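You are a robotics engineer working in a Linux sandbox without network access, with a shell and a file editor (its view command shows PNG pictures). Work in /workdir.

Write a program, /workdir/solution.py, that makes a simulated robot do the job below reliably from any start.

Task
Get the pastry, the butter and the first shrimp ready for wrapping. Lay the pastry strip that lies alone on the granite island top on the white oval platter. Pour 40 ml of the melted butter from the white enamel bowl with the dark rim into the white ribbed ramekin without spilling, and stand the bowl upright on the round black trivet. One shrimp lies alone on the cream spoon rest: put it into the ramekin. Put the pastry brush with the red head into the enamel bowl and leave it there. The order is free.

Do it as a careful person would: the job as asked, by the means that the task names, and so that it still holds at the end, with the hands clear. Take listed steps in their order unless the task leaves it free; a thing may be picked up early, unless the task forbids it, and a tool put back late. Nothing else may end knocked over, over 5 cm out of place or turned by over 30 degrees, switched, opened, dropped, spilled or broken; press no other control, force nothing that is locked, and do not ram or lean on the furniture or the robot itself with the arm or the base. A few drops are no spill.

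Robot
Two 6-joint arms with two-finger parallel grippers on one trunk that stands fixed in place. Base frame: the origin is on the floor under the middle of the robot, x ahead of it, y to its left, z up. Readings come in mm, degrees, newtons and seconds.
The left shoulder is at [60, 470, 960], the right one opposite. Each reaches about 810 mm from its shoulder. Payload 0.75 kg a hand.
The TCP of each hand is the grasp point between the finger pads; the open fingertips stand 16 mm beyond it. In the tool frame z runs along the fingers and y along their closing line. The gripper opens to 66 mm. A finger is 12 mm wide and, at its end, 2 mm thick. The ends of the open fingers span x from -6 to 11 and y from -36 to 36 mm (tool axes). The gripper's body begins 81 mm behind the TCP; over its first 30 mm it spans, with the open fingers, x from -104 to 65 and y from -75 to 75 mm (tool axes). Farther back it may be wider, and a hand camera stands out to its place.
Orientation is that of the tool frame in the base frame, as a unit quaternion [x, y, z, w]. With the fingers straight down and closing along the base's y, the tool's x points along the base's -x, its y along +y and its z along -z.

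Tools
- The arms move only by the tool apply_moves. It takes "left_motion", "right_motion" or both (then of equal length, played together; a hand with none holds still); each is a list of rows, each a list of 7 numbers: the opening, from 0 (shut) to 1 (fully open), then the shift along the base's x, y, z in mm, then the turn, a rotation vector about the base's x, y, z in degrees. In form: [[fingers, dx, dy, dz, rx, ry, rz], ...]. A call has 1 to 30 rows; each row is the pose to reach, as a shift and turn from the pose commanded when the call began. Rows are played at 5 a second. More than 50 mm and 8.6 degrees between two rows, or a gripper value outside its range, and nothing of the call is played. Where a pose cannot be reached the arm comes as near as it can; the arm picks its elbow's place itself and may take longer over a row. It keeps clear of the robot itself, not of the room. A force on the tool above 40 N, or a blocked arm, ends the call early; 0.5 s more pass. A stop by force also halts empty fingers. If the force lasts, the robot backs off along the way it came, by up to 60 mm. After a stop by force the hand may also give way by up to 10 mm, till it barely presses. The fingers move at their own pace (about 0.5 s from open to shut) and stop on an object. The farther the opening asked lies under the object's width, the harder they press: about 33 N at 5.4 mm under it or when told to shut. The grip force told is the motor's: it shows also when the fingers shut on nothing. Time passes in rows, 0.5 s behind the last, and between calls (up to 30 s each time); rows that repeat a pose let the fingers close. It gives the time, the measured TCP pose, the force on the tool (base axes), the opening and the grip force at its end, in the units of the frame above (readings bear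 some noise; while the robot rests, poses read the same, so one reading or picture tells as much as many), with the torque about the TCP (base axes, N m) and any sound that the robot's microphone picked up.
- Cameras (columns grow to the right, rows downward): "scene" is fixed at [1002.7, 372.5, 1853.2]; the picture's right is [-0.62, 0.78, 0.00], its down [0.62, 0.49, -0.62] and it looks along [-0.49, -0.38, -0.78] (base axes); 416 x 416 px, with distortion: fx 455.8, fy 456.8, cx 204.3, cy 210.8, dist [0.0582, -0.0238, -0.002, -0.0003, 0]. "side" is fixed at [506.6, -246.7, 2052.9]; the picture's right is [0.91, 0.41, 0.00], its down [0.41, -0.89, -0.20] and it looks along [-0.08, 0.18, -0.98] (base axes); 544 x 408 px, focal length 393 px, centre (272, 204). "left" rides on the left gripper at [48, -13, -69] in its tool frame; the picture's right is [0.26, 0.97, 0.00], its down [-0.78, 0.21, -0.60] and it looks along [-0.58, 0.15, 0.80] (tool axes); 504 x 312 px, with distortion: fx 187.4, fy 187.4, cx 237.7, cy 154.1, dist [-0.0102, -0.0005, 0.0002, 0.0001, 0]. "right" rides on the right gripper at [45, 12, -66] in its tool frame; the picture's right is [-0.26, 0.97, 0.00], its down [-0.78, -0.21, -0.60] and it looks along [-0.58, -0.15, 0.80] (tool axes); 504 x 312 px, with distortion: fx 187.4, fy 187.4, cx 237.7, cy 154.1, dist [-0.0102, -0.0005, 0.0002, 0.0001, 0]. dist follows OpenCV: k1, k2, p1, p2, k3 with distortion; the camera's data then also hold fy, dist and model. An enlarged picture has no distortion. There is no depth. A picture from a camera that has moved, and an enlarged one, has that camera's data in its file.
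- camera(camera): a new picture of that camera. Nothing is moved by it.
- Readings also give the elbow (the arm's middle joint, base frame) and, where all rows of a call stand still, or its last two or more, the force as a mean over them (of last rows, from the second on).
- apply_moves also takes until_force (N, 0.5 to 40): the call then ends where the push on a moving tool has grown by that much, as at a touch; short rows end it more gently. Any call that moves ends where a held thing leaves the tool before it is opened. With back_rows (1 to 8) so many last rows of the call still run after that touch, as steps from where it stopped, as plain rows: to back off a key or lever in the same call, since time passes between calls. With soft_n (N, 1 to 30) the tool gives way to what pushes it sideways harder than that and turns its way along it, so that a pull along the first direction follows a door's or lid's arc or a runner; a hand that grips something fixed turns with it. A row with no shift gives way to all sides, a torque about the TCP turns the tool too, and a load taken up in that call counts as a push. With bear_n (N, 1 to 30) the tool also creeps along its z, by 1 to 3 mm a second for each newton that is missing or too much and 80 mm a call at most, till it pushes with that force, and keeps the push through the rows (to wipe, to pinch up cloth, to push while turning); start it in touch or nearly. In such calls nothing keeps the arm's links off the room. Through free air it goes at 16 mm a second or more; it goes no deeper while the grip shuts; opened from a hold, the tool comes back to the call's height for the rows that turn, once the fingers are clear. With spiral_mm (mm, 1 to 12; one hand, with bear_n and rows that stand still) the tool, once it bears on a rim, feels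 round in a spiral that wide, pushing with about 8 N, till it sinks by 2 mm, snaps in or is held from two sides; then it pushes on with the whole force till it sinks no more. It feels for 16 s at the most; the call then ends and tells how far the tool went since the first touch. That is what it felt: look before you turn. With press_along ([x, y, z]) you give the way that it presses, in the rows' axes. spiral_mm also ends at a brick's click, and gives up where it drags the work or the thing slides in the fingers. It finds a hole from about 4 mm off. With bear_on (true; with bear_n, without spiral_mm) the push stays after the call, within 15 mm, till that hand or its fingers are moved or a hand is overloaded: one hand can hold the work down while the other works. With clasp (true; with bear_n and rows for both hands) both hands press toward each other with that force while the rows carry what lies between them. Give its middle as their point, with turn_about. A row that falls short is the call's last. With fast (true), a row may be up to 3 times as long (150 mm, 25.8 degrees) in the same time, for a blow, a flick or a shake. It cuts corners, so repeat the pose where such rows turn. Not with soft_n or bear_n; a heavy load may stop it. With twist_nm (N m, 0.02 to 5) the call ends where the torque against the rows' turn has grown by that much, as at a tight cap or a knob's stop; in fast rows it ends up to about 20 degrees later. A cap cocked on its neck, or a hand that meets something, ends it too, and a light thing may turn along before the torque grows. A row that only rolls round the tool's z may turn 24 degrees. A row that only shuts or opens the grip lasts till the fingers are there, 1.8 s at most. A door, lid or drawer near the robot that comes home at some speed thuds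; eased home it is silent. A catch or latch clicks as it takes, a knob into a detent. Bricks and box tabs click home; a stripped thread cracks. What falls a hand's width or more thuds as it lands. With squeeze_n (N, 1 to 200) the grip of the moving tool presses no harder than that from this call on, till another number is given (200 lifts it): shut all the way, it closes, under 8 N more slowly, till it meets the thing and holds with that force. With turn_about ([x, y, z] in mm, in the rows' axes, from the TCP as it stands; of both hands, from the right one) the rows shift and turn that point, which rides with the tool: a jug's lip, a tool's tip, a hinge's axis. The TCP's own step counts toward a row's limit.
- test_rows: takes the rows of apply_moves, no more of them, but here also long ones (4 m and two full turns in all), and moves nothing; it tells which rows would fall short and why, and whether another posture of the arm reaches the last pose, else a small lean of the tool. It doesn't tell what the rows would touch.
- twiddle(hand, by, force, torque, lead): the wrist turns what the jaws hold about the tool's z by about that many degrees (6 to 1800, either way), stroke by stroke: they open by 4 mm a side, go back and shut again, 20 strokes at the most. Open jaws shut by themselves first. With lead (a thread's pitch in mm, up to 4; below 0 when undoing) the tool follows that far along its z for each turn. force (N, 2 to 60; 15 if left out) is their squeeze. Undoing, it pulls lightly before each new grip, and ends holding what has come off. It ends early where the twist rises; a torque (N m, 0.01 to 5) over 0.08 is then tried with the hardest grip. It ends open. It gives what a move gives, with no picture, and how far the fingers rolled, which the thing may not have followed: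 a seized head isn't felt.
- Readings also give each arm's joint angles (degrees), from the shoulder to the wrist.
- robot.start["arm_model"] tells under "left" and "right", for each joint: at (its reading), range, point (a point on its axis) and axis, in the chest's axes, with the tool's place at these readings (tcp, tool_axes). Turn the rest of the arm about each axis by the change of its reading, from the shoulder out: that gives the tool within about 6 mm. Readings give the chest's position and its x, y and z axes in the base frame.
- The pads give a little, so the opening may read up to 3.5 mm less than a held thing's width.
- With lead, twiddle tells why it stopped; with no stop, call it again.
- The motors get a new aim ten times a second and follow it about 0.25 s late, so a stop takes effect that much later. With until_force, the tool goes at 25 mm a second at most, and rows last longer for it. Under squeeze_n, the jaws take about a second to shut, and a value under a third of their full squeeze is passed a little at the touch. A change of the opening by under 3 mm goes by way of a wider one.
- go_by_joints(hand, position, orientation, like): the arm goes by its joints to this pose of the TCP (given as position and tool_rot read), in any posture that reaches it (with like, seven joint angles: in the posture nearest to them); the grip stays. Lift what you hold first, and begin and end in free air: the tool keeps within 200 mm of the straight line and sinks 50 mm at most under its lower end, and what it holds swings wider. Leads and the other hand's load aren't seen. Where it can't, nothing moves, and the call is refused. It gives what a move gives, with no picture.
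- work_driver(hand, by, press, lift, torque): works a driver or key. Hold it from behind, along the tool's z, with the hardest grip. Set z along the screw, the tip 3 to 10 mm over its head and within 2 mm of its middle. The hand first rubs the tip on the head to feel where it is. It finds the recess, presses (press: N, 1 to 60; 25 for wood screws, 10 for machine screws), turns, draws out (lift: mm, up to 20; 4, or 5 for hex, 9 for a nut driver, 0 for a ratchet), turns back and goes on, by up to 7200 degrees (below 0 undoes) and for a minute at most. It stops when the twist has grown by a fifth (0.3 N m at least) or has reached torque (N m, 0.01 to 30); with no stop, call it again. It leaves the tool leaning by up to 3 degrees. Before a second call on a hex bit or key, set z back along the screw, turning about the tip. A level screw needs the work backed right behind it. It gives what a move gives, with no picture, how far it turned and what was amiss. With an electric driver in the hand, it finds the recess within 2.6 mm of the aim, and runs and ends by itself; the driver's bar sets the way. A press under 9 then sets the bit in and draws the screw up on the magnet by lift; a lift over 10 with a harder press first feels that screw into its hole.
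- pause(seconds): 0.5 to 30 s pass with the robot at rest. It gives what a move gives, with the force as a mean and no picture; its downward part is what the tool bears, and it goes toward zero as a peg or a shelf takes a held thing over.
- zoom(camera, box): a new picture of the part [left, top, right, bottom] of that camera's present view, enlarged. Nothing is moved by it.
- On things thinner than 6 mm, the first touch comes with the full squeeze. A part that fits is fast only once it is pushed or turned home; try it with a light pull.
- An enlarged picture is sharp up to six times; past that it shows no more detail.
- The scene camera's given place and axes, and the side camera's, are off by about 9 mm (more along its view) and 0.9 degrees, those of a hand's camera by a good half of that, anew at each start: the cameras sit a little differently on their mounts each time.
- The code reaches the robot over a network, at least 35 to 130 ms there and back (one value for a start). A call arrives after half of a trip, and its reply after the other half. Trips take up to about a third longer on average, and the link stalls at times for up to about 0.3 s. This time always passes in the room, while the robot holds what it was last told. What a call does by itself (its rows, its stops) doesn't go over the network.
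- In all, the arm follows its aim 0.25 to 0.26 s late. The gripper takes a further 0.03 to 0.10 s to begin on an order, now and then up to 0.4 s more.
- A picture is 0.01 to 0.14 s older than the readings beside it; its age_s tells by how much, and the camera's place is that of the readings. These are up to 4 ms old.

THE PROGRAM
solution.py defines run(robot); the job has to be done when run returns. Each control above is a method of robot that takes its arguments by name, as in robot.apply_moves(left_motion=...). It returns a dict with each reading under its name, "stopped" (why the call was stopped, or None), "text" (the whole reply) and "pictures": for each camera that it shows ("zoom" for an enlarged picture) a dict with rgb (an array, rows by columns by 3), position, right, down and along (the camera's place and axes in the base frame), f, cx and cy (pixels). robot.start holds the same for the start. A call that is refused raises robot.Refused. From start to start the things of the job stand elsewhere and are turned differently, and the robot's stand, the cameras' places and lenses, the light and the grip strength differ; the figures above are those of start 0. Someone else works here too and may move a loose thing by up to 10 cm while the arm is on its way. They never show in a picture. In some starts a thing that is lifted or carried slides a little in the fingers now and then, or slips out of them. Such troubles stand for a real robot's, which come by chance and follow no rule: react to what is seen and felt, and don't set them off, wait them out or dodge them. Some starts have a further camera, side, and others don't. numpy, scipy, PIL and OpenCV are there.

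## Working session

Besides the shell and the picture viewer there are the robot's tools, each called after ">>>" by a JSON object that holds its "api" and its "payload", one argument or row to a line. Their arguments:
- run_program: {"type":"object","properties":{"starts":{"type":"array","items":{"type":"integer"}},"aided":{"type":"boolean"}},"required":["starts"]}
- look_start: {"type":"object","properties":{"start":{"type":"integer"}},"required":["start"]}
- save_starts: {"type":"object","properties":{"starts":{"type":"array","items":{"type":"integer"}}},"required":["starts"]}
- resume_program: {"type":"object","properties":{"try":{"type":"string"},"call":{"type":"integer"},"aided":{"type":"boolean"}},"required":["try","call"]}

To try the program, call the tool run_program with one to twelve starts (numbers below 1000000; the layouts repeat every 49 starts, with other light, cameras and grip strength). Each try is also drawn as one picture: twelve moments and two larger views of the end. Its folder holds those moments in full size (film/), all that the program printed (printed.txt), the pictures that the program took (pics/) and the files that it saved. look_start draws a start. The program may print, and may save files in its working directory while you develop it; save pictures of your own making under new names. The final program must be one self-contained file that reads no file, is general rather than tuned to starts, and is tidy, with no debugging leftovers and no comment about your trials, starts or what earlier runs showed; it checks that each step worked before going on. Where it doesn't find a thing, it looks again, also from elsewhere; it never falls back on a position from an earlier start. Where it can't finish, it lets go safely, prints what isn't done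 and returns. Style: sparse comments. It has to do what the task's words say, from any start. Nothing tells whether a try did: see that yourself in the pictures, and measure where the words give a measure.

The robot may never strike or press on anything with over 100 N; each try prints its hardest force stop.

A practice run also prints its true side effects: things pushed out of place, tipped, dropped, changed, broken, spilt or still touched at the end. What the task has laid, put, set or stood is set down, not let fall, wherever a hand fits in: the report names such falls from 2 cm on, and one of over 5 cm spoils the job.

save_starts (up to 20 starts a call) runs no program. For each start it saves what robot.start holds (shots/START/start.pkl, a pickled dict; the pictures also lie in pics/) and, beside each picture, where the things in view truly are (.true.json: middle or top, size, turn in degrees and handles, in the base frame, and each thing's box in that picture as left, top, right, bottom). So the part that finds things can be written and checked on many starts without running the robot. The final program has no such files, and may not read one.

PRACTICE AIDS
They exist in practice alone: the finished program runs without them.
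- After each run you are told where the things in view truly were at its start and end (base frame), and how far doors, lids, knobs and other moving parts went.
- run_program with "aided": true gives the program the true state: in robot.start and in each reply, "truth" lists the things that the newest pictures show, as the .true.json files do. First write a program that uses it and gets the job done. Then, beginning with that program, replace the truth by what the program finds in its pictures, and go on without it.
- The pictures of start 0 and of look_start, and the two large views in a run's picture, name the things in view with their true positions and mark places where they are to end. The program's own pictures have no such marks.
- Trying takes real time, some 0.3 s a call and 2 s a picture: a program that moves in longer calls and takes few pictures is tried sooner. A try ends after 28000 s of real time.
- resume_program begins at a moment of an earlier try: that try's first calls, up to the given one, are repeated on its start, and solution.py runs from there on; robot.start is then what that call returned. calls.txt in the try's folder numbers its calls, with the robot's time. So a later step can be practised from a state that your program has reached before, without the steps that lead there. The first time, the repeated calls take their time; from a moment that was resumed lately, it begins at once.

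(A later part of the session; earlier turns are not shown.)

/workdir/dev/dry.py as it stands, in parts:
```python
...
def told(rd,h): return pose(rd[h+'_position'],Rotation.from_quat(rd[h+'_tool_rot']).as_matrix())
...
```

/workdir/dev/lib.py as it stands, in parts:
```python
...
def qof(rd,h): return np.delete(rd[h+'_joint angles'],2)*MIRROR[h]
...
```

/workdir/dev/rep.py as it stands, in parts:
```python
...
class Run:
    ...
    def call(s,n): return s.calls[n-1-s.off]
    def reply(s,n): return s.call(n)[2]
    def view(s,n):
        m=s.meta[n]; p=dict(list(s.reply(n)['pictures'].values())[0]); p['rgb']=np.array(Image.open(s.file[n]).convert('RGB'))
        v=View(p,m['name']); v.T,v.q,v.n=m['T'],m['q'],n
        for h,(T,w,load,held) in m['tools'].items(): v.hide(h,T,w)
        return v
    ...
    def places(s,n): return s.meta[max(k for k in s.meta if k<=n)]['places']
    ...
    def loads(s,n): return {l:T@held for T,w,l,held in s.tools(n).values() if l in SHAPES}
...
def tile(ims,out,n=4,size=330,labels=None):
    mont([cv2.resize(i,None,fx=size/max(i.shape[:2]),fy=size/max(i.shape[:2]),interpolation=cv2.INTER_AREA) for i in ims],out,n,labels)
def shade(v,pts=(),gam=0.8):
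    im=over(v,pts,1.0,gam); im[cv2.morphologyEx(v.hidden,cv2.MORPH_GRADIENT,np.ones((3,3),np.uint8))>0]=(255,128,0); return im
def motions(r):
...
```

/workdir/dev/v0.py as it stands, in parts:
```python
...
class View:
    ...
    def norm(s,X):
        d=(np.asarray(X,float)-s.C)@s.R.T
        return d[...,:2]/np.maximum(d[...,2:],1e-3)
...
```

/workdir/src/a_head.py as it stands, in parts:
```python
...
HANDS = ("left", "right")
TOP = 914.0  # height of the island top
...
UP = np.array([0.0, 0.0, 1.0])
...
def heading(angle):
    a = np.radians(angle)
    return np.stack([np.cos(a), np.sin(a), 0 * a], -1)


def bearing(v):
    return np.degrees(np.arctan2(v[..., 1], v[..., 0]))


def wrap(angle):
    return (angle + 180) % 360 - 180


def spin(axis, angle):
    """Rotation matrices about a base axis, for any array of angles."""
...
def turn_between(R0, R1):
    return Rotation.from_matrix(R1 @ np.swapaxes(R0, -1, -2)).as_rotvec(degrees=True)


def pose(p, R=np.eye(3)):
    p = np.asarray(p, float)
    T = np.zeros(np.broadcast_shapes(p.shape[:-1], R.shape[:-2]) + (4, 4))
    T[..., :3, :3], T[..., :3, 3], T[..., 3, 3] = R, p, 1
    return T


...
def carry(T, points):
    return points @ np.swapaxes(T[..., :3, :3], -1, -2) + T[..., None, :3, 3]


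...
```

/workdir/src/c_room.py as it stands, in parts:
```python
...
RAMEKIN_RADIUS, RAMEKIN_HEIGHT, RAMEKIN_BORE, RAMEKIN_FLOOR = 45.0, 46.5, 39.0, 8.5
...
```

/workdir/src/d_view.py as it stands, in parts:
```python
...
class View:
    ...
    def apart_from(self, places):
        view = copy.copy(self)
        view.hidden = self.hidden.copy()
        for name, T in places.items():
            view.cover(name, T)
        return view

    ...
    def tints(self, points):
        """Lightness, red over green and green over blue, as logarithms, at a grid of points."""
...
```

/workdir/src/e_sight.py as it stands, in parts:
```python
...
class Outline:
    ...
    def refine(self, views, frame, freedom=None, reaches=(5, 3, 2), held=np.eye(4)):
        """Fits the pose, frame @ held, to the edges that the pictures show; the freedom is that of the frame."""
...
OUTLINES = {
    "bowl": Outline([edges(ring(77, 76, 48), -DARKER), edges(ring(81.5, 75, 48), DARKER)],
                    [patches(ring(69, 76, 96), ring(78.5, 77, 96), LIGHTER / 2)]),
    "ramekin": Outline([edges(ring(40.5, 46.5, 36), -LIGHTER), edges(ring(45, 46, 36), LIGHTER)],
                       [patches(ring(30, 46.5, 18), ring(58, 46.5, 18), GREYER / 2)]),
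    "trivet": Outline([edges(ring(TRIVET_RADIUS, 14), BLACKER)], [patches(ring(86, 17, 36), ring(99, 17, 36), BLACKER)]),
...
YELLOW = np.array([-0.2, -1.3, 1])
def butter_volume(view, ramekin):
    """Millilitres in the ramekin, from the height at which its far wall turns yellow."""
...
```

```bash
cd /workdir; cat src/c_room.py; cat dev/b7.py; cat dev/log.py; ls runs 2>/dev/null | tail -5; ls | head -50
```

```text
# ---------------------------------------------------------------- shapes and clearances

class Turned:
    """A solid of revolution, given by its (radius, height) outline; squash narrows it along y."""

    def __init__(self, outline, squash=1.0):
        self.outline, self.squash = np.array(outline, float), squash
        image = np.ones((720, 560), np.uint8)
        cv2.fillPoly(image, [np.round(2 * self.outline + [0, 200]).astype(np.int32)], 0)
        outside, inside = (cv2.distanceTransform(i, cv2.DIST_L2, 5) for i in (image, 1 - image))
        self.table = (outside - inside) / 2

    def distance(self, p):
        r = np.hypot(p[..., 0], p[..., 1] / self.squash)
        rows, columns = np.clip(2 * p[..., 2] + 200.5, 0, 719), np.minimum(2 * r + 0.5, 559)
        return self.table[rows.astype(int), columns.astype(int)] * self.squash ** 0.3

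    def skin(self):
        return np.concatenate([ring(r, z, 24) for r, z in self.outline if r]) * [1, self.squash, 1]


class Block:
    def __init__(self, low, high):
        self.low, self.high = np.array(low, np.float32), np.array(high, np.float32)

    def distance(self, p):
        out = np.maximum(self.low - p, p - self.high)
        return np.linalg.norm(np.maximum(out, 0), axis=-1) + np.minimum(out.max(-1), 0)

    def skin(self):
        return np.array(list(itertools.product(*map(np.linspace, self.low, self.high, (5, 2, 2)))), float)


class Solid:
    """A thing's parts; seat is their frame within the thing's frame."""

    def __init__(self, *parts, seat=np.eye(4)):
        self.parts, self.seat = parts, seat
        self.skins = [carry(seat, part.skin()) for part in parts]
        self.skin = np.concatenate(self.skins)

    def distance(self, points, T):
        T = (T @ self.seat).astype(np.float32)
        local = (points.astype(np.float32) - T[:3, 3]) @ T[:3, :3]
        return np.min([part.distance(local) for part in self.parts], 0)


def ring(radius, z, count=72):
    return radius * heading(np.arange(count) * 360 / count) + [0, 0, z]


BOWL_RIM, BOWL_HEIGHT, BOWL_FLARE = 79.0, 76.0, 13.0
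RAMEKIN_RADIUS, RAMEKIN_HEIGHT, RAMEKIN_BORE, RAMEKIN_FLOOR = 45.0, 46.5, 39.0, 8.5
PLATTER_LENGTH, PLATTER_OVAL, PLATTER_HEIGHT, PLATTER_FLOOR = 150.0, 0.69, 28.0, 6.0
TRIVET_RADIUS, TRIVET_HEIGHT = 90.0, 18.0
DISH_RADIUS, DISH_DEPTH, DISH_SEAT = 47.0, 12.5, pose([0, 0, 24], spin(1, -16.6))
BRUSH_LENGTH, BRUSH_HEIGHT = 103.0, 11.0
BOARD_HEIGHT = 38.0

SHAPES = {
    "bowl": Solid(Turned([(0, 0), (40, 0), (51, 11), (60, 24), (68.5, 41), (73, 61), (81, 73), (81, 78), (76, 78),
                          (70, 61), (65, 41), (57, 25), (48, 13), (38, 4), (0, 4)])),
    "ramekin": Solid(Turned([(0, 0), (45, 0), (45, 46.5), (40, 46.5), (39, 8.5), (0, 8.5)])),
    "platter": Solid(Turned([(0, 0), (105, 0), (150, 24), (150, 28), (146, 28), (103, 6), (0, 6)], PLATTER_OVAL)),
    "trivet": Solid(Turned([(0, 0), (90, 0), (90, 18), (0, 18)])),
    "rest": Solid(Turned([(0, -16), (29, -16), (47.5, -2), (47.5, 0.5), (44.5, 0.5), (28, -12.5), (0, -12.5)]),
                  Block((45, -14, -6), (115, 14, 2)), seat=DISH_SEAT),
    "shrimp": Solid(Block((-29, -22, -7), (8, -3, 7)), Block((2, -8, -7), (21, 33, 7))),
    "brush": Solid(Block((-103, -10, 0), (45, 10, 11)), Block((45, -18, 0), (103, 18, 11))),
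    "board": Solid(Block((0, 0, 0), (400, 620, BOARD_HEIGHT))),
}


def finger_points(width):
    """Points along the edges of each of the two fingers, in the tool frame."""
    z = np.r_[16:-44:-3.5, -48:-72:-6]
    low, high, thick = (np.interp(-z, [-16, 20, 55], v) for v in ([-4, -14, -27], [9, 18, 29], [2, 16, 31]))
    middle = (low + high) / 2
    edges = [(low, 0), (middle, 0), (high, 0), (low, thick), (middle, thick), (high, thick)]
    return [np.concatenate([np.c_[x, side * (width / 2 + t + 0 * z), z] for x, t in edges]) for side in (-1, 1)]


def body_balls(hand):
    """Balls (x, y, z, radius) that fill the gripper's body and its two camera mounts."""
    y = np.linspace(-69, 69, 13)
    rail = [np.c_[np.interp(abs(y), [15, 69], x), y, 0 * y + z, 0 * y + 8]
            for z, ends in ((-77, ([-16, -14], [0, 0], [15, 12])), (-89, ([-31, -16], [28, 14])),
                            (-98, ([-32, -14], [20, 12]))) for x in ends]
    side = 12.5 if hand == "right" else -12.5
    others = [(52, side, -81, 15), (38, side, -87, 8), (-97, -9, -114, 22), (-97, 9, -114, 22), (-76, -9, -122, 20),
              (-76, 9, -122, 20), (-50, 0, -124, 18)] + [(-3, 0, z, 34) for z in range(-120, -201, -20)]
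    return np.concatenate(rail + [others])


BODY = {hand: body_balls(hand) for hand in HANDS}


def link_points(start, end, count):
    return start[..., None, :] + np.linspace(0, 1, count)[:, None] * (end - start)[..., None, :]


def arm_balls(hand, T):
    """Centres and radii of balls that fill the forearm and the gripper's body."""
    elbow, wrist, _ = skeleton(hand, inverse(hand, T))
    return (np.concatenate([carry(T, BODY[hand][:, :3]), link_points(wrist, elbow, 12)], -2),
            np.r_[BODY[hand][:, 3], [32] * 12])


def clearance(points, places, radii=0.0):
    """The least distance of each set of points or balls from the placed things."""
    least = np.full(points.shape[:-2], 60.0)
    for name, T in places.items():
        least = np.minimum(least, (SHAPES[name].distance(points, T) - radii).min(-1))
    return least


def without(places, *names):
    return {name: place for name, place in places.items() if name not in names}


def only(places, *names):
    return {name: place for name, place in places.items() if name in names}


def ground(points, places):
    """The height of the surface on which a thing would lie at each of the points."""
    height, flat = np.full(points.shape[:-1], TOP), points[..., None, :] * [1, 1, 0]
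    for z in TOP + np.arange(0.5, BOARD_HEIGHT):
        height[clearance(flat + z * UP, only(places, "platter", "trivet", "board")) < 0] = z + 0.5
    return height
exec(open('/workdir/dev/rep.py').read())
np.set_printoptions(precision=0)
for x in sys.argv[1:]:
    name,*rng=x.split(':'); a,b=map(int,rng or (0,9999)); r=Run(name); last=None; print(name)
    for n,(c,kw,rp) in enumerate(r.calls,1):
        if isinstance(rp,str) or not a<=n<=b: continue
        for t in rp.get('truth',[]):
            if t['name']=='ramekin':
                s=(*t['centre'],t.get('yaw'),t.get('tilt'))
                if s!=last: print('  ',n,s,c[:5],[rp.get(h+'_gripper_width') for h in HANDS],(rp.get('stopped') or '')[:60])
                last=s


# ======== development logging
import pickle, time, functools, sys, traceback
np.set_printoptions(linewidth=220, suppress=True, precision=1)
LOG = {'calls': [], 'views': [], 'events': [], 'n': 0, 't': 0.0, 'depth': 0, 'truth': {}}
def _strip(r):
    r = dict(r); r['pictures'] = {k: {a: b for a, b in p.items() if a != 'rgb'} for k, p in r.get('pictures', {}).items()}
    return r
DEV = open('dev.txt', 'w')
def say(*a): print(f"[{LOG['n']:3d} {LOG['t']:5.1f}]", '  ' * LOG['depth'], *a, flush=True, file=DEV)
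class Recorder:
    def __init__(s, robot): s._r = robot; s.start = robot.start; s.Refused = robot.Refused; LOG['start'] = _strip(robot.start)
    def __getattr__(s, name):
        def call(**kw):
            LOG['n'] += 1
            try: r = getattr(s._r, name)(**kw)
            except s.Refused as e:
                LOG['calls'].append((name, kw, str(e))); say('REFUSED', name, e); raise
            LOG['calls'].append((name, kw, _strip(r))); LOG['t'] = r.get('t', LOG['t'])
            for t in r.get('truth', []): LOG['truth'][t['name']] = t
            if r.get('stopped'): say('STOPPED', r['stopped'], {h: (r[h + '_ft_force'], r[h + '_joint angles']) for h in HANDS})
            for l in r['text'].split('\n'):
                if any(w in l for w in ('short', 'sound', 'heard', 'thud', 'slip', 'slid', 'itself')): say('TEXT', l)
            return r
        return call
def _fmt(o):
    if isinstance(o, Plan): return f"Plan({o.score:.1f} {o.hand} {_fmt(o.pose)} | {_fmt(o.place)})"
    if isinstance(o, Arm): return o.hand
    if isinstance(o, np.ndarray):
        if o.shape == (4, 4): return f"<{o[:3, 3]} x{bearing(o[:3, 0]):.0f} z{np.degrees(np.arccos(np.clip(o[2, 2], -1, 1))):.0f}/{bearing(o[:3, 2]):.0f}>"
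        return str(o) if o.size <= 6 else f"pts{len(o)}@{o.reshape(-1, o.shape[-1]).mean(0)}"
    if isinstance(o, (float, np.floating)): return f"{o:.2f}"
    if isinstance(o, (list, tuple)):
        if o and isinstance(o[0], View): return 'views:' + ','.join(v.name[:2] for v in o)
        return '(' + ', '.join(_fmt(x) for x in o[:4]) + ')'
    if isinstance(o, dict): return '{..}'
    if isinstance(o, (Job, Scene, Rig, Calibration)): return ''
    return str(o)[:60]
def trace_fn(owner, name, enter=False, extra=None):
    f = owner[name] if isinstance(owner, dict) else getattr(owner, name)
    @functools.wraps(f)
    def g(*a, **k):
        head = f"{name}({' '.join(filter(None, (_fmt(x) for x in a)))})"
        if enter: say('>', head); LOG['depth'] += 1
        t0 = time.process_time()
        try: r = f(*a, **k)
        except Failed as e:
            if not hasattr(e, 'said'): say('FAILED in', name, e); LOG.setdefault('fails', []).append(f"{LOG['n']} {name}: {str(e)[:50]}")
            e.said = 1; raise
        finally: LOG['depth'] -= enter
        if not enter or r is not None or extra: say(head if not enter else '< ' + name, '->', _fmt(r), extra(r, *a) if extra else '', f'{time.process_time() - t0:.0f}s' if time.process_time() - t0 > 3 else '')
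        return r
    if isinstance(owner, dict): owner[name] = g
    else: setattr(owner, name, g)
_support = Outline.support
def _sup(s, views, T):
    r = _support(s, views, T); LOG['sup'] = (T, r); return r
Outline.support = _sup
_find = Outline.find
def _fnd(s, views, g, reach):
    r = _find(s, views, g, reach); LOG['found'] = r; return r
Outline.find = _fnd
_snap = Rig.snap
def _sn(s, name, box=None):
    v = _snap(s, name, box); v.n = LOG['n']
    LOG['views'].append(dict(n=v.n, name=name, tools={h: (a.tool, a.width, a.load, a.held) for h, a in s.arms.items()}, places=dict(s.places), T=v.T, q=v.q)); return v
Rig.snap = _sn
NAMES = {'bowl': 'white enamel bowl', 'brush': 'pastry brush', 'shrimp': 'peeled shrimp', 'strip': 'kataifi pastry strip', 'platter': 'serving platter', 'ramekin': 'ramekin', 'trivet': 'trivet'}
def _tr(name):
    t = LOG['truth'].get(NAMES.get(name)); return f"TRUE {t['centre']} {t.get('yaw', '')} {t.get('tilt', '')}" if t else ''
def _state(arm): return f"{_fmt(arm.tool)} w{arm.width} q{np.round(arm.q)} e{arm.aim - arm.q} F{arm.rig.reply[arm.hand + '_ft_force']}"
def instrument(G):
    for n in ('take', 'put', 'lay_pastry', 'pour_butter', 'stand_bowl', 'put_shrimp', 'put_brush', 'move_ramekin', 'recover'): trace_fn(Job, n, True)
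    for n in ('pastry_laid', 'bowl_stands', 'shrimp_in', 'brush_in', 'ramekin_back'): trace_fn(Job, n)
    trace_fn(Job, 'approach', extra=lambda r, s, arm, T: f"err {arm.tool[:3, 3] - above(arm.hand, T, 25)[:3, 3]} {_state(arm)}")
    trace_fn(Job, 'regard', extra=lambda r, s, arm: f"{_fmt(LOG['sup'])} now {_fmt(arm.tool @ arm.held)} held {_fmt(arm.held)} {_tr(arm.load)}")
    trace_fn(Job, 'measure', extra=lambda r, s, v: f"{LOG.update(ml=round(float(s.volume), 1)) or s.volume:.1f} ml tilt {_fmt(v.other.tool @ v.other.held)} {_tr('bowl')}")
    trace_fn(Scene, 'inspect', extra=lambda r, s, n: f"{_fmt(LOG['found'][0][1:])} {_tr(n)}")
    trace_fn(Scene, 'stays', extra=lambda r, s, n, v, *a: f"{_fmt(LOG['sup'][1])} shift {OUTLINES[n].shift(LOG['sup'][0], s.places[n]):.1f}")
    for n in ('search', 'inspect_strip', 'strip_stays', 'point_camera', 'strip_clings'): trace_fn(Scene, n)
    trace_fn(Calibration, 'fit', extra=lambda r, *a: str(r))
    trace_fn(Arm, 'lower', extra=lambda r, arm, z: _state(arm))
    trace_fn(Arm, 'set_fingers', extra=lambda r, arm, *a: _state(arm))
    for n in ('room_for_shrimp', 'room_for_pouring', 'find_board'):
        if n in G: trace_fn(G, n)
instrument(globals())
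_run = run
def run(robot):
    try: _run(Recorder(robot))
    except Exception: traceback.print_exc(file=sys.stdout); raise
    finally:
        say('END'); print('t', LOG['t'], 'calls', LOG['n'], 'fails', LOG.get('fails', []), 'ml', LOG.get('ml')); pickle.dump({k: LOG[k] for k in ('start', 'calls', 'views')}, open('log.pkl', 'wb'))
_sc = Scene.strip_clings
def _scl(s, arm):
    c = _sc(s, arm)
    if c: LOG.setdefault('fails', []).append(f"{LOG['n']} clings top {LOG['truth'].get('kataifi pastry strip', {}).get('top_z')}")
    return c
Scene.strip_clings = _scl
036_start147
036_start167
036_start49
036_start69
036_start980
__pycache__
dev
dev.txt
mk.sh
mont.py
old
pics
runs
shots
solution.py
src
start0
tools_mont.py
tools_tab.py
```

```bash
cd /workdir; cat dev/rep.py; ls runs | head -30; ls runs | wc -l; ls runs/* -d | tail -40 | tr '\n' ' '; grep -l move_ramekin runs/*/dev.txt 036*/dev.txt 2>/dev/null | wc -l
```

```text
exec(open('/workdir/dev/lib.py').read())
from PIL import Image
class Run:
    def __init__(s,name):
        s.dir=f'/workdir/runs/{name}'; s.log=pickle.load(open(s.dir+'/log.pkl','rb')); s.calls=s.log['calls']; s.off=s.log.get('offset',0)
        files=sorted((f for f in glob.glob(s.dir+'/pics/*.png') if not os.path.basename(f).startswith('000_')),key=lambda f:(int(os.path.basename(f).split('_')[0]),f))
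        s.meta={v['n']:v for v in s.log['views']}
        ns=[n+1+s.off for n,c in enumerate(s.calls) if c[0] in('camera','zoom') and not isinstance(c[2],str)]
        if len(files)!=len(ns): print('pics',len(files),'calls',len(ns))
        s.file=dict(zip(ns,files))
    def call(s,n): return s.calls[n-1-s.off]
    def reply(s,n): return s.call(n)[2]
    def view(s,n):
        m=s.meta[n]; p=dict(list(s.reply(n)['pictures'].values())[0]); p['rgb']=np.array(Image.open(s.file[n]).convert('RGB'))
        v=View(p,m['name']); v.T,v.q,v.n=m['T'],m['q'],n
        for h,(T,w,load,held) in m['tools'].items(): v.hide(h,T,w)
        return v
    def views(s,n):
        "the run of pictures that ends at call n"
        ns=[]
        while n in s.meta: ns.insert(0,n); n-=1
        return [s.view(k) for k in ns]
    def places(s,n): return s.meta[max(k for k in s.meta if k<=n)]['places']
    def tools(s,n): return s.meta[max(k for k in s.meta if k<=n)]['tools']
    def loads(s,n): return {l:T@held for T,w,l,held in s.tools(n).values() if l in SHAPES}
    def truth(s,n): 
        out={}
        for c in s.calls[:n-s.off]:
            if not isinstance(c[2],str):
                for t in c[2].get('truth',[]): out[t['name']]=t
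        return out
def tile(ims,out,n=4,size=330,labels=None):
    mont([cv2.resize(i,None,fx=size/max(i.shape[:2]),fy=size/max(i.shape[:2]),interpolation=cv2.INTER_AREA) for i in ims],out,n,labels)
def shade(v,pts=(),gam=0.8):
    im=over(v,pts,1.0,gam); im[cv2.morphologyEx(v.hidden,cv2.MORPH_GRADIENT,np.ones((3,3),np.uint8))>0]=(255,128,0); return im
def motions(r):
    "per moving call: n, hand, aims (rows), q before, reply"
    cmd={h:told(r.log['start'],h) for h in HANDS}; prev=r.log['start']; out=[]
    for n,(c,kw,rp) in enumerate(r.calls,1+r.off):
        if isinstance(rp,str) or 'left_position' not in rp: continue
        if c=='go_by_joints': cmd[kw['hand']]=pose(kw['position'],Rotation.from_quat(kw['orientation']).as_matrix())
        if c=='apply_moves':
            for h in HANDS:
                if h+'_motion' in kw:
                    m=np.array(kw[h+'_motion']); Ts=pose(cmd[h][:3,3]+m[:,1:4],turn(m[:,4:])@cmd[h][:3,:3])
                    out.append(dict(n=n,hand=h,aims=inverse(h,Ts),aim0=inverse(h,cmd[h]),q0=qof(prev,h),q=qof(rp,h),rp=rp,prev=prev,fingers=m[:,0]))
                    cmd[h]=told(rp,h) if rp['stopped'] else Ts[-1]
        prev=rp
    return out
004_start3
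005_start1
006_start1
007_start3
007_start5
007_start8
008_start5
008_start8
009_start0
009_start5
009_start8
010_start0
010_start4
010_start5
010_start8
011_start100
011_start102
011_start104
011_start109
011_start112
011_start118
011_start122
011_start129
011_start131
011_start138
011_start140
011_start145
012_start1
012_start3
012_start4
144
runs/019_start1016 runs/020_start1012 runs/021_start1 runs/022_start1 runs/023_start1012 runs/024_start1 runs/025_start1012 runs/026_start1007 runs/026_start1012 runs/027_start1012 runs/028_start1 runs/028_start1003 runs/028_start1007 runs/028_start1012 runs/028_start1016 runs/028_start1061 runs/029_start1 runs/030_start1012 runs/031_start1012 runs/032_start1 runs/033_start1012 runs/034_start1012 runs/035_start1017 runs/035_start1019 runs/035_start1020 runs/035_start1021 runs/035_start1022 runs/035_start1023 runs/035_start1024 runs/035_start1025 runs/035_start1026 runs/035_start1027 runs/035_start1028 runs/035_start980 runs/036_start1015 runs/036_start147 runs/036_start167 runs/036_start49 runs/036_start69 runs/036_start980 46
```

```bash
cd /workdir; cat > dev/b9.py <<'E'
exec(open('/workdir/dev/rep.py').read())
np.set_printoptions(precision=0, suppress=True)
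import re
rows=[]
for d in sorted(glob.glob('/workdir/runs/0[123]*')):
    name=os.path.basename(d)
    if not os.path.exists(d+'/log.pkl') or not os.path.exists(d+'/dev.txt'): continue
    txt=open(d+'/dev.txt').read()
    if 'move_ramekin' not in txt or 'TRUE' not in txt: continue
    try: r=Run(name)
    except Exception as e: print(name,e); continue
    ns=[int(m.group(1)) for m in re.finditer(r'\[\s*(\d+)\s+[\d.]+\]\s+> move_ramekin',txt)]
    tr=[(n,t) for n,(c,kw,rp) in enumerate(r.calls,1+r.off) if not isinstance(rp,str) for t in rp.get('truth',[]) if t['name']=='ramekin']
    for n0 in ns:
        # find closing and opening calls
        close=opn=hand=None
        for n in range(n0+1,min(n0+120,len(r.calls)+r.off)):
            c,kw,rp=r.call(n)
            if isinstance(rp,str) or c!='apply_moves': continue
            for h in HANDS:
                m=kw.get(h+'_motion')
                if m and close is None and m[0][0]==0: close,hand=n,h
                if m and close and h==hand and opn is None and m[0][0]>0.3: opn=n
            if opn: break
        if not (close and opn): continue
        before=[t for n,t in tr if n<close][-1]; after=[t for n,t in tr if n>opn]
        if not after: continue
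        after=after[0]
        Tc=told(r.reply(close),hand); To=told(r.reply(opn-1),hand)
        tools=r.tools(close-1)[hand]
        P=r.places(close-1)['ramekin']
        # correction: last known
        v=r.meta[max(k for k in r.meta if k<=close)]
        corr=tools[0]@np.linalg.inv(told(r.reply(v['n']),hand)) if 'left_position' in r.reply(v['n']) else None
        rad=Tc[:3,3]-P[:3,3]; b=bearing(rad)
        L=np.linalg.inv(pose(P[:3,3],spin(2,b)))@Tc
        slant=np.degrees(np.arctan2(L[1,2],-L[2,2]))
        dy=wrap(after.get('yaw',0)-before.get('yaw',0)); ht=turn_between(Tc[:3,:3],To[:3,:3])[2]
        mid=[t.get('yaw') for n,t in tr if close<=n<=opn]
        print(name,close,hand[0],f"slant {slant:5.0f} side {np.sign(L[1,0]):+.0f} z {Tc[2,3]-TOP:4.0f} w {r.reply(close)[hand+'_gripper_width']} dyaw {dy:5.0f} handturn {ht:4.0f} dist {np.linalg.norm(np.array(after['centre'])[:2]-np.array(before['centre'])[:2]):4.0f} elbow {qof(r.reply(close),hand)[2]:.0f} {qof(r.reply(opn),hand)[2]:.0f} tilt {after.get('tilt')}")
E
python3 dev/b9.py 2>&1 | grep -v '^pics' | tail -90
```

```text
013_start10 343 r slant    32 side -1 z   50 w 5.1 dyaw    -2 handturn    0 dist  101 elbow 51 73 tilt 0
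013_start10 643 r slant    31 side -1 z   46 w 5.7 dyaw    -5 handturn   -1 dist  105 elbow 72 51 tilt 0
013_start11 348 r slant   -23 side +1 z   42 w 4.8 dyaw     1 handturn   -0 dist   76 elbow 52 70 tilt 0
013_start11 567 r slant   -22 side +1 z   40 w 5.4 dyaw     4 handturn    1 dist   78 elbow 68 52 tilt 0
013_start2 444 r slant    16 side +1 z   39 w 6.1 dyaw    -8 handturn   -0 dist   27 elbow 49 58 tilt 0
013_start20 1302 l slant    24 side -1 z   40 w 5.8 dyaw   -13 handturn   -0 dist   11 elbow 52 63 tilt 0
013_start20 1470 l slant   -21 side -1 z   41 w 5.9 dyaw    10 handturn    0 dist   13 elbow 53 63 tilt 0
013_start24 500 r slant     7 side +1 z   45 w 4.4 dyaw     3 handturn   -0 dist   25 elbow 54 64 tilt 0
013_start3 335 r slant    30 side -1 z   44 w 5.3 dyaw    -5 handturn   -0 dist  101 elbow 53 76 tilt 0
013_start3 450 r slant    31 side -1 z   45 w 6.2 dyaw    -6 handturn   -0 dist  104 elbow 71 50 tilt 0
013_start38 343 r slant    28 side -1 z   40 w 5.2 dyaw    -3 handturn   -0 dist  100 elbow 50 65 tilt 0
013_start38 465 r slant    29 side -1 z   45 w 4.4 dyaw    -4 handturn   -0 dist  103 elbow 62 48 tilt 0
013_start6 331 r slant    38 side -1 z   44 w 4.8 dyaw    -6 handturn    0 dist  125 elbow 43 73 tilt 0
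013_start6 452 r slant    37 side -1 z   44 w 4.8 dyaw    -3 handturn   -1 dist  126 elbow 71 44 tilt 0
017_start10 347 r slant    30 side -1 z   52 w 4.3 dyaw    -7 handturn    1 dist   97 elbow 47 71 tilt 0
017_start10 463 r slant    28 side -1 z   46 w 5.4 dyaw    -7 handturn   -1 dist  101 elbow 69 46 tilt 0
017_start11 343 r slant   -23 side +1 z   42 w 5.1 dyaw     5 handturn    0 dist   79 elbow 52 70 tilt 0
017_start11 461 r slant   -23 side +1 z   38 w 5.8 dyaw     2 handturn    1 dist   79 elbow 69 53 tilt 0
017_start12 345 r slant    29 side -1 z   46 w 4.7 dyaw    -6 handturn   -0 dist  101 elbow 49 73 tilt 0
017_start12 460 r slant    29 side -1 z   46 w 5.8 dyaw    -4 handturn   -0 dist  103 elbow 72 50 tilt 0
017_start15 358 r slant   -30 side +1 z   49 w 5.8 dyaw     5 handturn    1 dist  102 elbow 51 61 tilt 0
017_start15 483 r slant   -31 side +1 z   48 w 4.8 dyaw     5 handturn   -0 dist  101 elbow 58 51 tilt 0
017_start18 348 r slant    16 side +1 z   41 w 4.9 dyaw    -3 handturn    0 dist   31 elbow 51 64 tilt 0
017_start20 350 l slant    47 side -1 z   44 w 6.8 dyaw   -10 handturn   -1 dist   95 elbow 43 81 tilt 0
017_start20 478 l slant   -47 side +1 z   47 w 6.7 dyaw     6 handturn    1 dist   98 elbow 79 45 tilt 0
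017_start24 429 r slant     7 side +1 z   44 w 4.4 dyaw     3 handturn   -0 dist   36 elbow 55 65 tilt 0
017_start3 336 r slant    26 side -1 z   44 w 5.5 dyaw    -4 handturn   -1 dist  124 elbow 45 83 tilt 0
017_start3 457 r slant    31 side -1 z   45 w 6.0 dyaw    -9 handturn   -0 dist  129 elbow 83 48 tilt 0
017_start38 355 r slant    28 side -1 z   41 w 5.2 dyaw    -4 handturn    0 dist  101 elbow 48 73 tilt 0
017_start38 477 r slant    29 side -1 z   46 w 4.7 dyaw    -2 handturn   -0 dist  103 elbow 72 49 tilt 0
017_start4 335 r slant     6 side +1 z   44 w 5.3 dyaw    -3 handturn    0 dist   25 elbow 55 64 tilt 0
026_start1012 498 r slant    15 side +1 z   37 w 4.6 dyaw    -3 handturn   -0 dist   30 elbow 49 63 tilt 0
035_start1017 307 r slant   -24 side +1 z   44 w 5.5 dyaw     5 handturn    0 dist   79 elbow 57 73 tilt 0
035_start1017 416 r slant   -24 side +1 z   41 w 4.7 dyaw     6 handturn   -0 dist   82 elbow 71 56 tilt 0
035_start1019 299 r slant    17 side +1 z   46 w 5.8 dyaw    -2 handturn    0 dist   33 elbow 56 68 tilt 0
035_start1021 296 r slant    31 side -1 z   52 w 5.8 dyaw    -3 handturn   -0 dist   66 elbow 53 73 tilt 0
035_start1021 356 r slant    22 side -1 z   48 w 5.8 dyaw    -5 handturn   -0 dist   34 elbow 56 68 tilt 0
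035_start1021 464 r slant    29 side -1 z   50 w 5.2 dyaw    -2 handturn   -1 dist   99 elbow 76 52 tilt 0
035_start1022 307 r slant    24 side +1 z   48 w 4.8 dyaw    -1 handturn   -0 dist   33 elbow 57 56 tilt 0
035_start1023 298 r slant    30 side -1 z   49 w 5.9 dyaw    -3 handturn    0 dist  104 elbow 52 76 tilt 0
035_start1023 404 r slant    29 side -1 z   48 w 4.8 dyaw    -2 handturn   -0 dist  105 elbow 73 50 tilt 0
035_start1024 463 r slant   -25 side +1 z   43 w 6.5 dyaw     4 handturn   -1 dist   82 elbow 58 81 tilt 0
035_start1024 570 r slant    22 side -1 z   42 w 6.1 dyaw    -4 handturn    0 dist   88 elbow 80 57 tilt 0
035_start1025 314 r slant    40 side -1 z   55 w 5.3 dyaw    -6 handturn    0 dist  123 elbow 43 70 tilt 0
035_start1025 438 r slant    39 side -1 z   50 w 5.9 dyaw    -8 handturn   -0 dist  122 elbow 67 43 tilt 0
035_start1026 296 r slant    30 side -1 z   44 w 4.7 dyaw    -5 handturn   -0 dist  102 elbow 53 76 tilt 0
035_start1026 400 r slant    27 side -1 z   43 w 4.4 dyaw    -4 handturn   -1 dist  102 elbow 70 47 tilt 0
035_start1027 297 r slant    22 side -1 z   46 w 5.2 dyaw    -2 handturn   -0 dist   34 elbow 57 69 tilt 0
035_start1028 348 r slant   -38 side +1 z   58 w 5.5 dyaw     5 handturn    1 dist   82 elbow 49 65 tilt 0
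035_start1028 464 r slant   -38 side +1 z   56 w 5.8 dyaw     9 handturn   -0 dist   84 elbow 63 48 tilt 0
035_start980 489 l slant    48 side -1 z   43 w 7.9 dyaw   -10 handturn    0 dist    5 elbow 37 35 tilt 0
035_start980 556 l slant   -49 side +1 z   53 w 4.7 dyaw     6 handturn    0 dist   21 elbow 44 49 tilt 0
036_start1015 344 r slant    40 side -1 z   52 w 4.6 dyaw    -7 handturn   -0 dist  126 elbow 48 74 tilt 0
036_start1015 468 r slant    40 side -1 z   50 w 5.8 dyaw    -9 handturn   -1 dist  130 elbow 72 48 tilt 0
036_start147 187 r slant   -47 side -1 z   58 w 5.3 dyaw    15 handturn   -1 dist   18 elbow 41 59 tilt 0
036_start147 404 l slant   -49 side +1 z   52 w 5.9 dyaw     0 handturn   -0 dist   35 elbow 46 60 tilt 0
036_start147 528 l slant   -48 side +1 z   52 w 5.9 dyaw     1 handturn   -0 dist   54 elbow 60 44 tilt 0
036_start167 176 r slant   -49 side +1 z   54 w 4.8 dyaw     8 handturn    0 dist   29 elbow 46 61 tilt 0
036_start167 450 l slant   -41 side +1 z   59 w 3.8 dyaw     7 handturn   -0 dist   53 elbow 39 38 tilt 0
036_start167 518 l slant    36 side -1 z   54 w 3.8 dyaw   -11 handturn   -0 dist   70 elbow 51 82 tilt 0
036_start167 643 l slant   -48 side +1 z   51 w 5.4 dyaw     9 handturn    0 dist  128 elbow 90 42 tilt 0
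036_start49 196 r slant   -46 side -1 z   56 w 5.5 dyaw     8 handturn   -1 dist   25 elbow 42 60 tilt 0
036_start49 415 l slant   -44 side -1 z   45 w 7.4 dyaw     1 handturn    0 dist  125 elbow 41 91 tilt 0
036_start49 543 l slant   -44 side -1 z   48 w 5.5 dyaw     3 handturn    0 dist  126 elbow 90 42 tilt 0
036_start69 182 r slant   -49 side +1 z   54 w 4.4 dyaw    11 handturn    0 dist   28 elbow 46 61 tilt 0
036_start69 391 l slant   -43 side +1 z   47 w 5.8 dyaw     4 handturn    0 dist   18 elbow 49 58 tilt 0
036_start69 486 l slant   -39 side +1 z   48 w 5.8 dyaw     6 handturn   -0 dist   19 elbow 49 53 tilt 0
036_start69 610 l slant   -40 side +1 z   48 w 4.8 dyaw     9 handturn   -0 dist   54 elbow 50 76 tilt 0
036_start69 731 l slant   -48 side +1 z   49 w 4.8 dyaw     3 handturn    1 dist   91 elbow 82 45 tilt 0
036_start980 210 r slant   -46 side -1 z   50 w 7.3 dyaw    12 handturn   -0 dist   23 elbow 41 59 tilt 0
036_start980 424 l slant   -44 side +1 z   50 w 6.6 dyaw     4 handturn    0 dist  115 elbow 41 90 tilt 0
036_start980 753 l slant   -44 side -1 z   49 w 5.4 dyaw    -1 handturn    1 dist  118 elbow 90 42 tilt 0
```

```bash
cd /workdir; cat > dev/b10.py <<'E'
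exec(open('/workdir/dev/rep.py').read())
np.set_printoptions(precision=1, suppress=True)
import re
for d in sorted(glob.glob('/workdir/runs/03[56]*')):
    name=os.path.basename(d); txt=open(d+'/dev.txt').read(); r=Run(name)
    M={m['n']:m for m in motions(r)}
    out=[]
    for m in re.finditer(r'\[\s*(\d+)\s+[\d.]+\]\s+lower\((\w+) ',txt):
        n,h=int(m.group(1)),m.group(2)
        if n not in M: continue
        k=M[n]; dz=k['rp'][h+'_position'][2]-k['prev'][h+'_position'][2]
        e0=k['aim0'][1]-k['q0'][1]; e1=k['aims'][-1][1]-k['q'][1]
        if abs(dz)>1.0: out.append(f"{n}{h[0]} dz{dz:.1f} e{e0:.1f}>{e1:.1f} el{k['q'][2]:.0f}")
    print(name,out)
E
python3 dev/b10.py 2>&1 | grep -v '^pics'
```

```text
035_start1017 ['100l dz2.1 e-0.4>-1.7 el56']
035_start1019 ['351r dz1.3 e-0.3>-1.4 el50', '376r dz1.2 e-0.2>-1.6 el62']
035_start1020 ['341l dz5.6 e-0.4>-1.9 el46', '394l dz2.0 e-0.5>-2.0 el49', '419l dz3.6 e-0.5>-1.9 el53']
035_start1021 ['519r dz1.3 e0.4>-1.4 el48']
035_start1022 []
035_start1023 []
035_start1024 ['100l dz2.2 e-0.3>-1.8 el53']
035_start1025 ['103l dz-1.1 e-0.9>-2.1 el49', '313r dz4.4 e-0.4>-1.8 el43', '371r dz1.1 e-0.7>-1.7 el31']
035_start1026 ['96l dz1.3 e-0.5>-1.7 el53']
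035_start1027 ['157r dz2.0 e0.0>-1.6 el82', '296r dz1.1 e-0.5>-2.0 el57', '346r dz2.8 e-0.5>-1.6 el49']
035_start1028 ['248r dz1.4 e0.4>-1.1 el122']
035_start980 ['112l dz3.6 e0.1>-1.7 el40', '488l dz-4.6 e-0.8>-2.0 el36', '555l dz1.8 e-0.7>-1.6 el44']
036_start1015 ['183r dz-1.1 e-0.1>-1.5 el93', '399r dz3.1 e-0.1>-2.2 el34']
036_start147 ['186r dz6.0 e-0.2>-1.6 el41', '458l dz2.1 e-0.0>-1.5 el32', '657r dz-1.7 e0.3>-1.8 el56']
036_start167 ['386l dz4.1 e-0.7>-2.0 el28', '449l dz8.0 e-0.2>-1.6 el39', '517l dz4.3 e-0.3>-1.6 el51']
036_start49 ['195r dz3.6 e-0.6>-1.8 el42']
036_start69 ['540l dz7.1 e-0.4>-2.2 el28', '662l dz-1.1 e-0.3>-1.8 el33']
036_start980 ['478l dz13.8 e-0.2>-2.0 el29']
```

```bash
cd /workdir; grep -n "measure\|point_camera\|STOPPED\|FAILED\|pour_butter" runs/036_start69/dev.txt | cut -c1-170 | sed -n 8,50p
```

```text
43:[149 197.2]    point_camera(Plan(-1.7 right <[ 542.   -70.6 1043.8] x80 z145/55> | None)) -> None  
45:[154 202.2]    point_camera(Plan(-0.1 right <[ 562.  -186.5 1054.7] x80 z154/39> | None)) -> None  
51:[160 226.2]        point_camera(Plan(-0.1 left <[ 495.7  146.9 1141.6] x-142 z143/-65> | None)) -> None  
68:[197 270.2]    point_camera(Plan(-0.5 right <[ 385.5  -92.6 1066.9] x-64 z158/-5> | None)) -> None  
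70:[202 274.6]    point_camera(Plan(-1.3 left <[ 508.6   59.2 1046.7] x-80 z145/-55> | None)) -> None  
72:[208 279.2]    point_camera(Plan(-0.7 right <[ 554.  -156.1 1056.3] x-3 z151/18> | None)) -> None  
76:[215 292.6]      point_camera(Plan(-2.4 left <[ 439.9  -39.8 1155.8] x-94 z122/-52> | None)) -> None  
85:[238 319.4]    point_camera(Plan(-0.9 left <[ 511.7   66.7 1046.7] x-80 z145/-55> | None)) -> None  
88:[247 329.5]    point_camera(Plan(-0.5 left <[ 499.8   97.8 1003.5] x-60 z120/-60> | None)) -> None  
92:[255 332.3]    measure(left) -> None 0.0 ml tilt <[666.6 -82.8 992.7] x-105 z30/140> TRUE [651.0, -66.0, 1028.0] -178.0 30 
94:[258 335.6]    measure(left) -> None 0.0 ml tilt <[666.8 -81.9 997.6] x-104 z34/140> TRUE [649.0, -64.0, 1031.0] -175.0 34 
96:[261 338.3]    measure(left) -> None 0.0 ml tilt <[667.5 -81.5 999.4] x-105 z36/140> TRUE [649.0, -63.0, 1032.0] -174.0 36 
98:[264 341.0]    measure(left) -> None 0.0 ml tilt <[667.1 -82.5 998.4] x-105 z38/140> TRUE [648.0, -63.0, 1030.0] -174.0 38 
100:[267 343.7]    measure(left) -> None 0.0 ml tilt <[ 667.5  -83.9 1001.5] x-106 z40/140> TRUE [648.0, -63.0, 1033.0] -173.0 40 
102:[270 346.4]    measure(left) -> None 0.0 ml tilt <[ 667.7  -83.2 1005.3] x-107 z41/140> TRUE [647.0, -63.0, 1036.0] -172.0 42 
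104:[273 349.3]    measure(left) -> None 0.0 ml tilt <[668.4 -83.8 997.8] x-107 z44/140> TRUE [647.0, -62.0, 1027.0] -171.0 44 
106:[276 352.2]    measure(left) -> None 0.0 ml tilt <[ 668.7  -83.8 1003.1] x-108 z46/140> TRUE [648.0, -61.0, 1032.0] -172.0 46 
108:[279 354.9]    measure(left) -> None 0.0 ml tilt <[ 666.6  -82.8 1005.8] x-108 z47/140> TRUE [646.0, -59.0, 1034.0] -171.0 48 
110:[282 357.8]    measure(left) -> None 9.6 ml tilt <[ 667.1  -83.6 1002.5] x-110 z49/139> TRUE [646.0, -59.0, 1030.0] -170.0 50 
112:[285 360.6]    measure(left) -> None 21.0 ml tilt <[ 667.3  -82.3 1011.2] x-110 z51/140> TRUE [645.0, -58.0, 1037.0] -169.0 52 
114:[288 363.4]    measure(left) -> None 25.3 ml tilt <[ 667.5  -82.7 1008.7] x-110 z51/140> TRUE [645.0, -58.0, 1035.0] -169.0 52 
116:[291 366.1]    measure(left) -> None 30.1 ml tilt <[ 667.3  -82.3 1009.1] x-110 z52/140> TRUE [645.0, -58.0, 1035.0] -169.0 53 
118:[294 368.6]    measure(left) -> None 34.9 ml tilt <[ 667.5  -82.9 1010.1] x-110 z53/140> TRUE [645.0, -58.0, 1035.0] -168.0 53 
120:[297 371.3]    measure(left) -> None 138.6 ml tilt <[ 666.8  -81.7 1008.9] x-111 z52/140> TRUE [644.0, -57.0, 1034.0] -168.0 53 
122:[300 374.8]    measure(left) -> None 138.6 ml tilt <[ 668.4  -82.2 1006.9] x-108 z45/141> TRUE [648.0, -60.0, 1036.0] -173.0 45 
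125:[303 385.4]    point_camera(Plan(-1.2 left <[ 396.8  -32.6 1056.2] x-75 z150/-75> | None)) -> None  
129:[311 390.5]      point_camera(Plan(-1.7 left <[ 354.1   42.2 1202.5] x-75 z127/-75> | None)) -> None  
137:[337 418.0]  point_camera(Plan(-0.2 right <[ 359.7 -112.8 1074.3] x-3 z151/18> | None)) -> None  
142:[343 422.4]    point_camera(Plan(-1.0 left <[ 511.9   66.9 1046.7] x-80 z145/-55> | None)) -> None  
144:[348 426.6]    point_camera(Plan(-2.4 left <[ 613.7  113.1 1024.9] x-86 z133/-53> | None)) -> None  
147:[363 432.5]    point_camera(Plan(-2.3 left <[ 608.3  116.6 1043.9] x-86 z133/-53> | None)) -> None  
153:[369 441.3]        point_camera(Plan(-0.9 right <[ 441.3  -83.4 1198.3] x5 z134/37> | None)) -> None  
168:[405 490.8]    point_camera(Plan(-1.0 right <[ 481.1  -27.5 1053.1] x30 z150/30> | None)) -> None  
170:[410 497.3]    point_camera(Plan(-3.3 left <[ 613.2  113.2 1024.9] x-86 z133/-53> | None)) -> None  
172:[415 501.6]    point_camera(Plan(-2.4 left <[ 609.2  115.5 1044.1] x-86 z133/-53> | None)) -> None  
175:[418 501.6]      FAILED in take there is no room or reach to take the shrimp
185:[437 529.4]    point_camera(Plan(-1.7 left <[ 514.9   81.2 1046.7] x-95 z145/-70> | None)) -> None  
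187:[442 533.6]    point_camera(Plan(-2.4 left <[ 613.1  113.1 1024.9] x-86 z133/-53> | None)) -> None  
190:[457 538.7]    point_camera(Plan(-2.3 left <[ 608.5  116.3 1043.9] x-86 z133/-53> | None)) -> None  
196:[463 550.6]        point_camera(Plan(-1.3 right <[ 526.2 -110.9 1126.6] x75 z133/75> | None)) -> None  
213:[503 601.4]    point_camera(Plan(-0.2 right <[ 486.5  -70.9 1052.5] x78 z151/57> | None)) -> None  
215:[508 608.0]    point_camera(Plan(-3.3 left <[ 613.2  113.2 1024.9] x-86 z133/-53> | None)) -> None  
217:[513 612.3]    point_camera(Plan(-2.3 left <[ 609.1  116.  1044.1] x-86 z133/-53> | None)) -> None  
```

```bash
cd /workdir; cat > /tmp/m.py <<'E'
exec(open('/workdir/dev/rep.py').read())
r=Run('036_start69'); ims=[]
for n in (255,294,297,300):
    v=r.view(n); ram=r.places(n)['ramekin']
    ram=OUTLINES["ramekin"].refine([v.apart_from(r.loads(n))], ram, [4, 4, 0, 0, 0, 0], (8, 5, 3, 2))
    z = np.arange(38, 5, -0.1)
    wall = (RAMEKIN_BORE - 1) * heading(bearing(ram[:3, 3] - v.eye) + np.arange(-60, 61, 2.0))
    P=carry(ram, wall + z[:, None, None] * UP); t,s=v.tints(P)
    print(n,v.size,'shown rows',s.mean(1)[::30].round(2),'y',np.median(t@YELLOW,axis=1)[::30].round(2),butter_volume(v,ram), r.call(n)[1])
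    ims.append(shade(v,[P[::40].reshape(-1,3)]))
tile(ims,'/tmp/a.png',4,330)
E
python3 /tmp/m.py
```

```text
255 [504 313] shown rows [1. 1. 1. 1. 1. 1. 1. 1. 1. 1. 1.] y [-0.91 -0.89 -0.88 -0.88 -0.88 -0.87 -0.87 -0.87 -0.87 -0.85 -0.89] 0.0 {'camera': 'left', 'box': [155, 0, 300, 116]}
294 [504 313] shown rows [0.49 0.8  1.   1.   1.   1.   1.   1.   1.   1.   1.  ] y [-0.86 -0.89 -0.89 -0.89 -0.88 -0.88 -0.87 -0.82 -0.37 -0.26 -0.27] 34.88204571060207 {'camera': 'left', 'box': [155, 0, 304, 110]}
297 [504 313] shown rows [0.48 0.74 1.   1.   1.   1.   1.   1.   1.   1.   1.  ] y [-0.14 -0.87 -0.88 -0.88 -0.87 -0.86 -0.86 -0.79 -0.34 -0.34 -0.29] 138.57251035719216 {'camera': 'left', 'box': [155, 0, 304, 111]}
300 [504 313] shown rows [0.48 0.7  1.   1.   1.   1.   1.   1.   1.   1.   1.  ] y [ 0.   -0.89 -0.89 -0.89 -0.88 -0.88 -0.87 -0.64 -0.67 -0.68 -0.69] 138.57251035719216 {'camera': 'left', 'box': [155, 0, 304, 110]}
```

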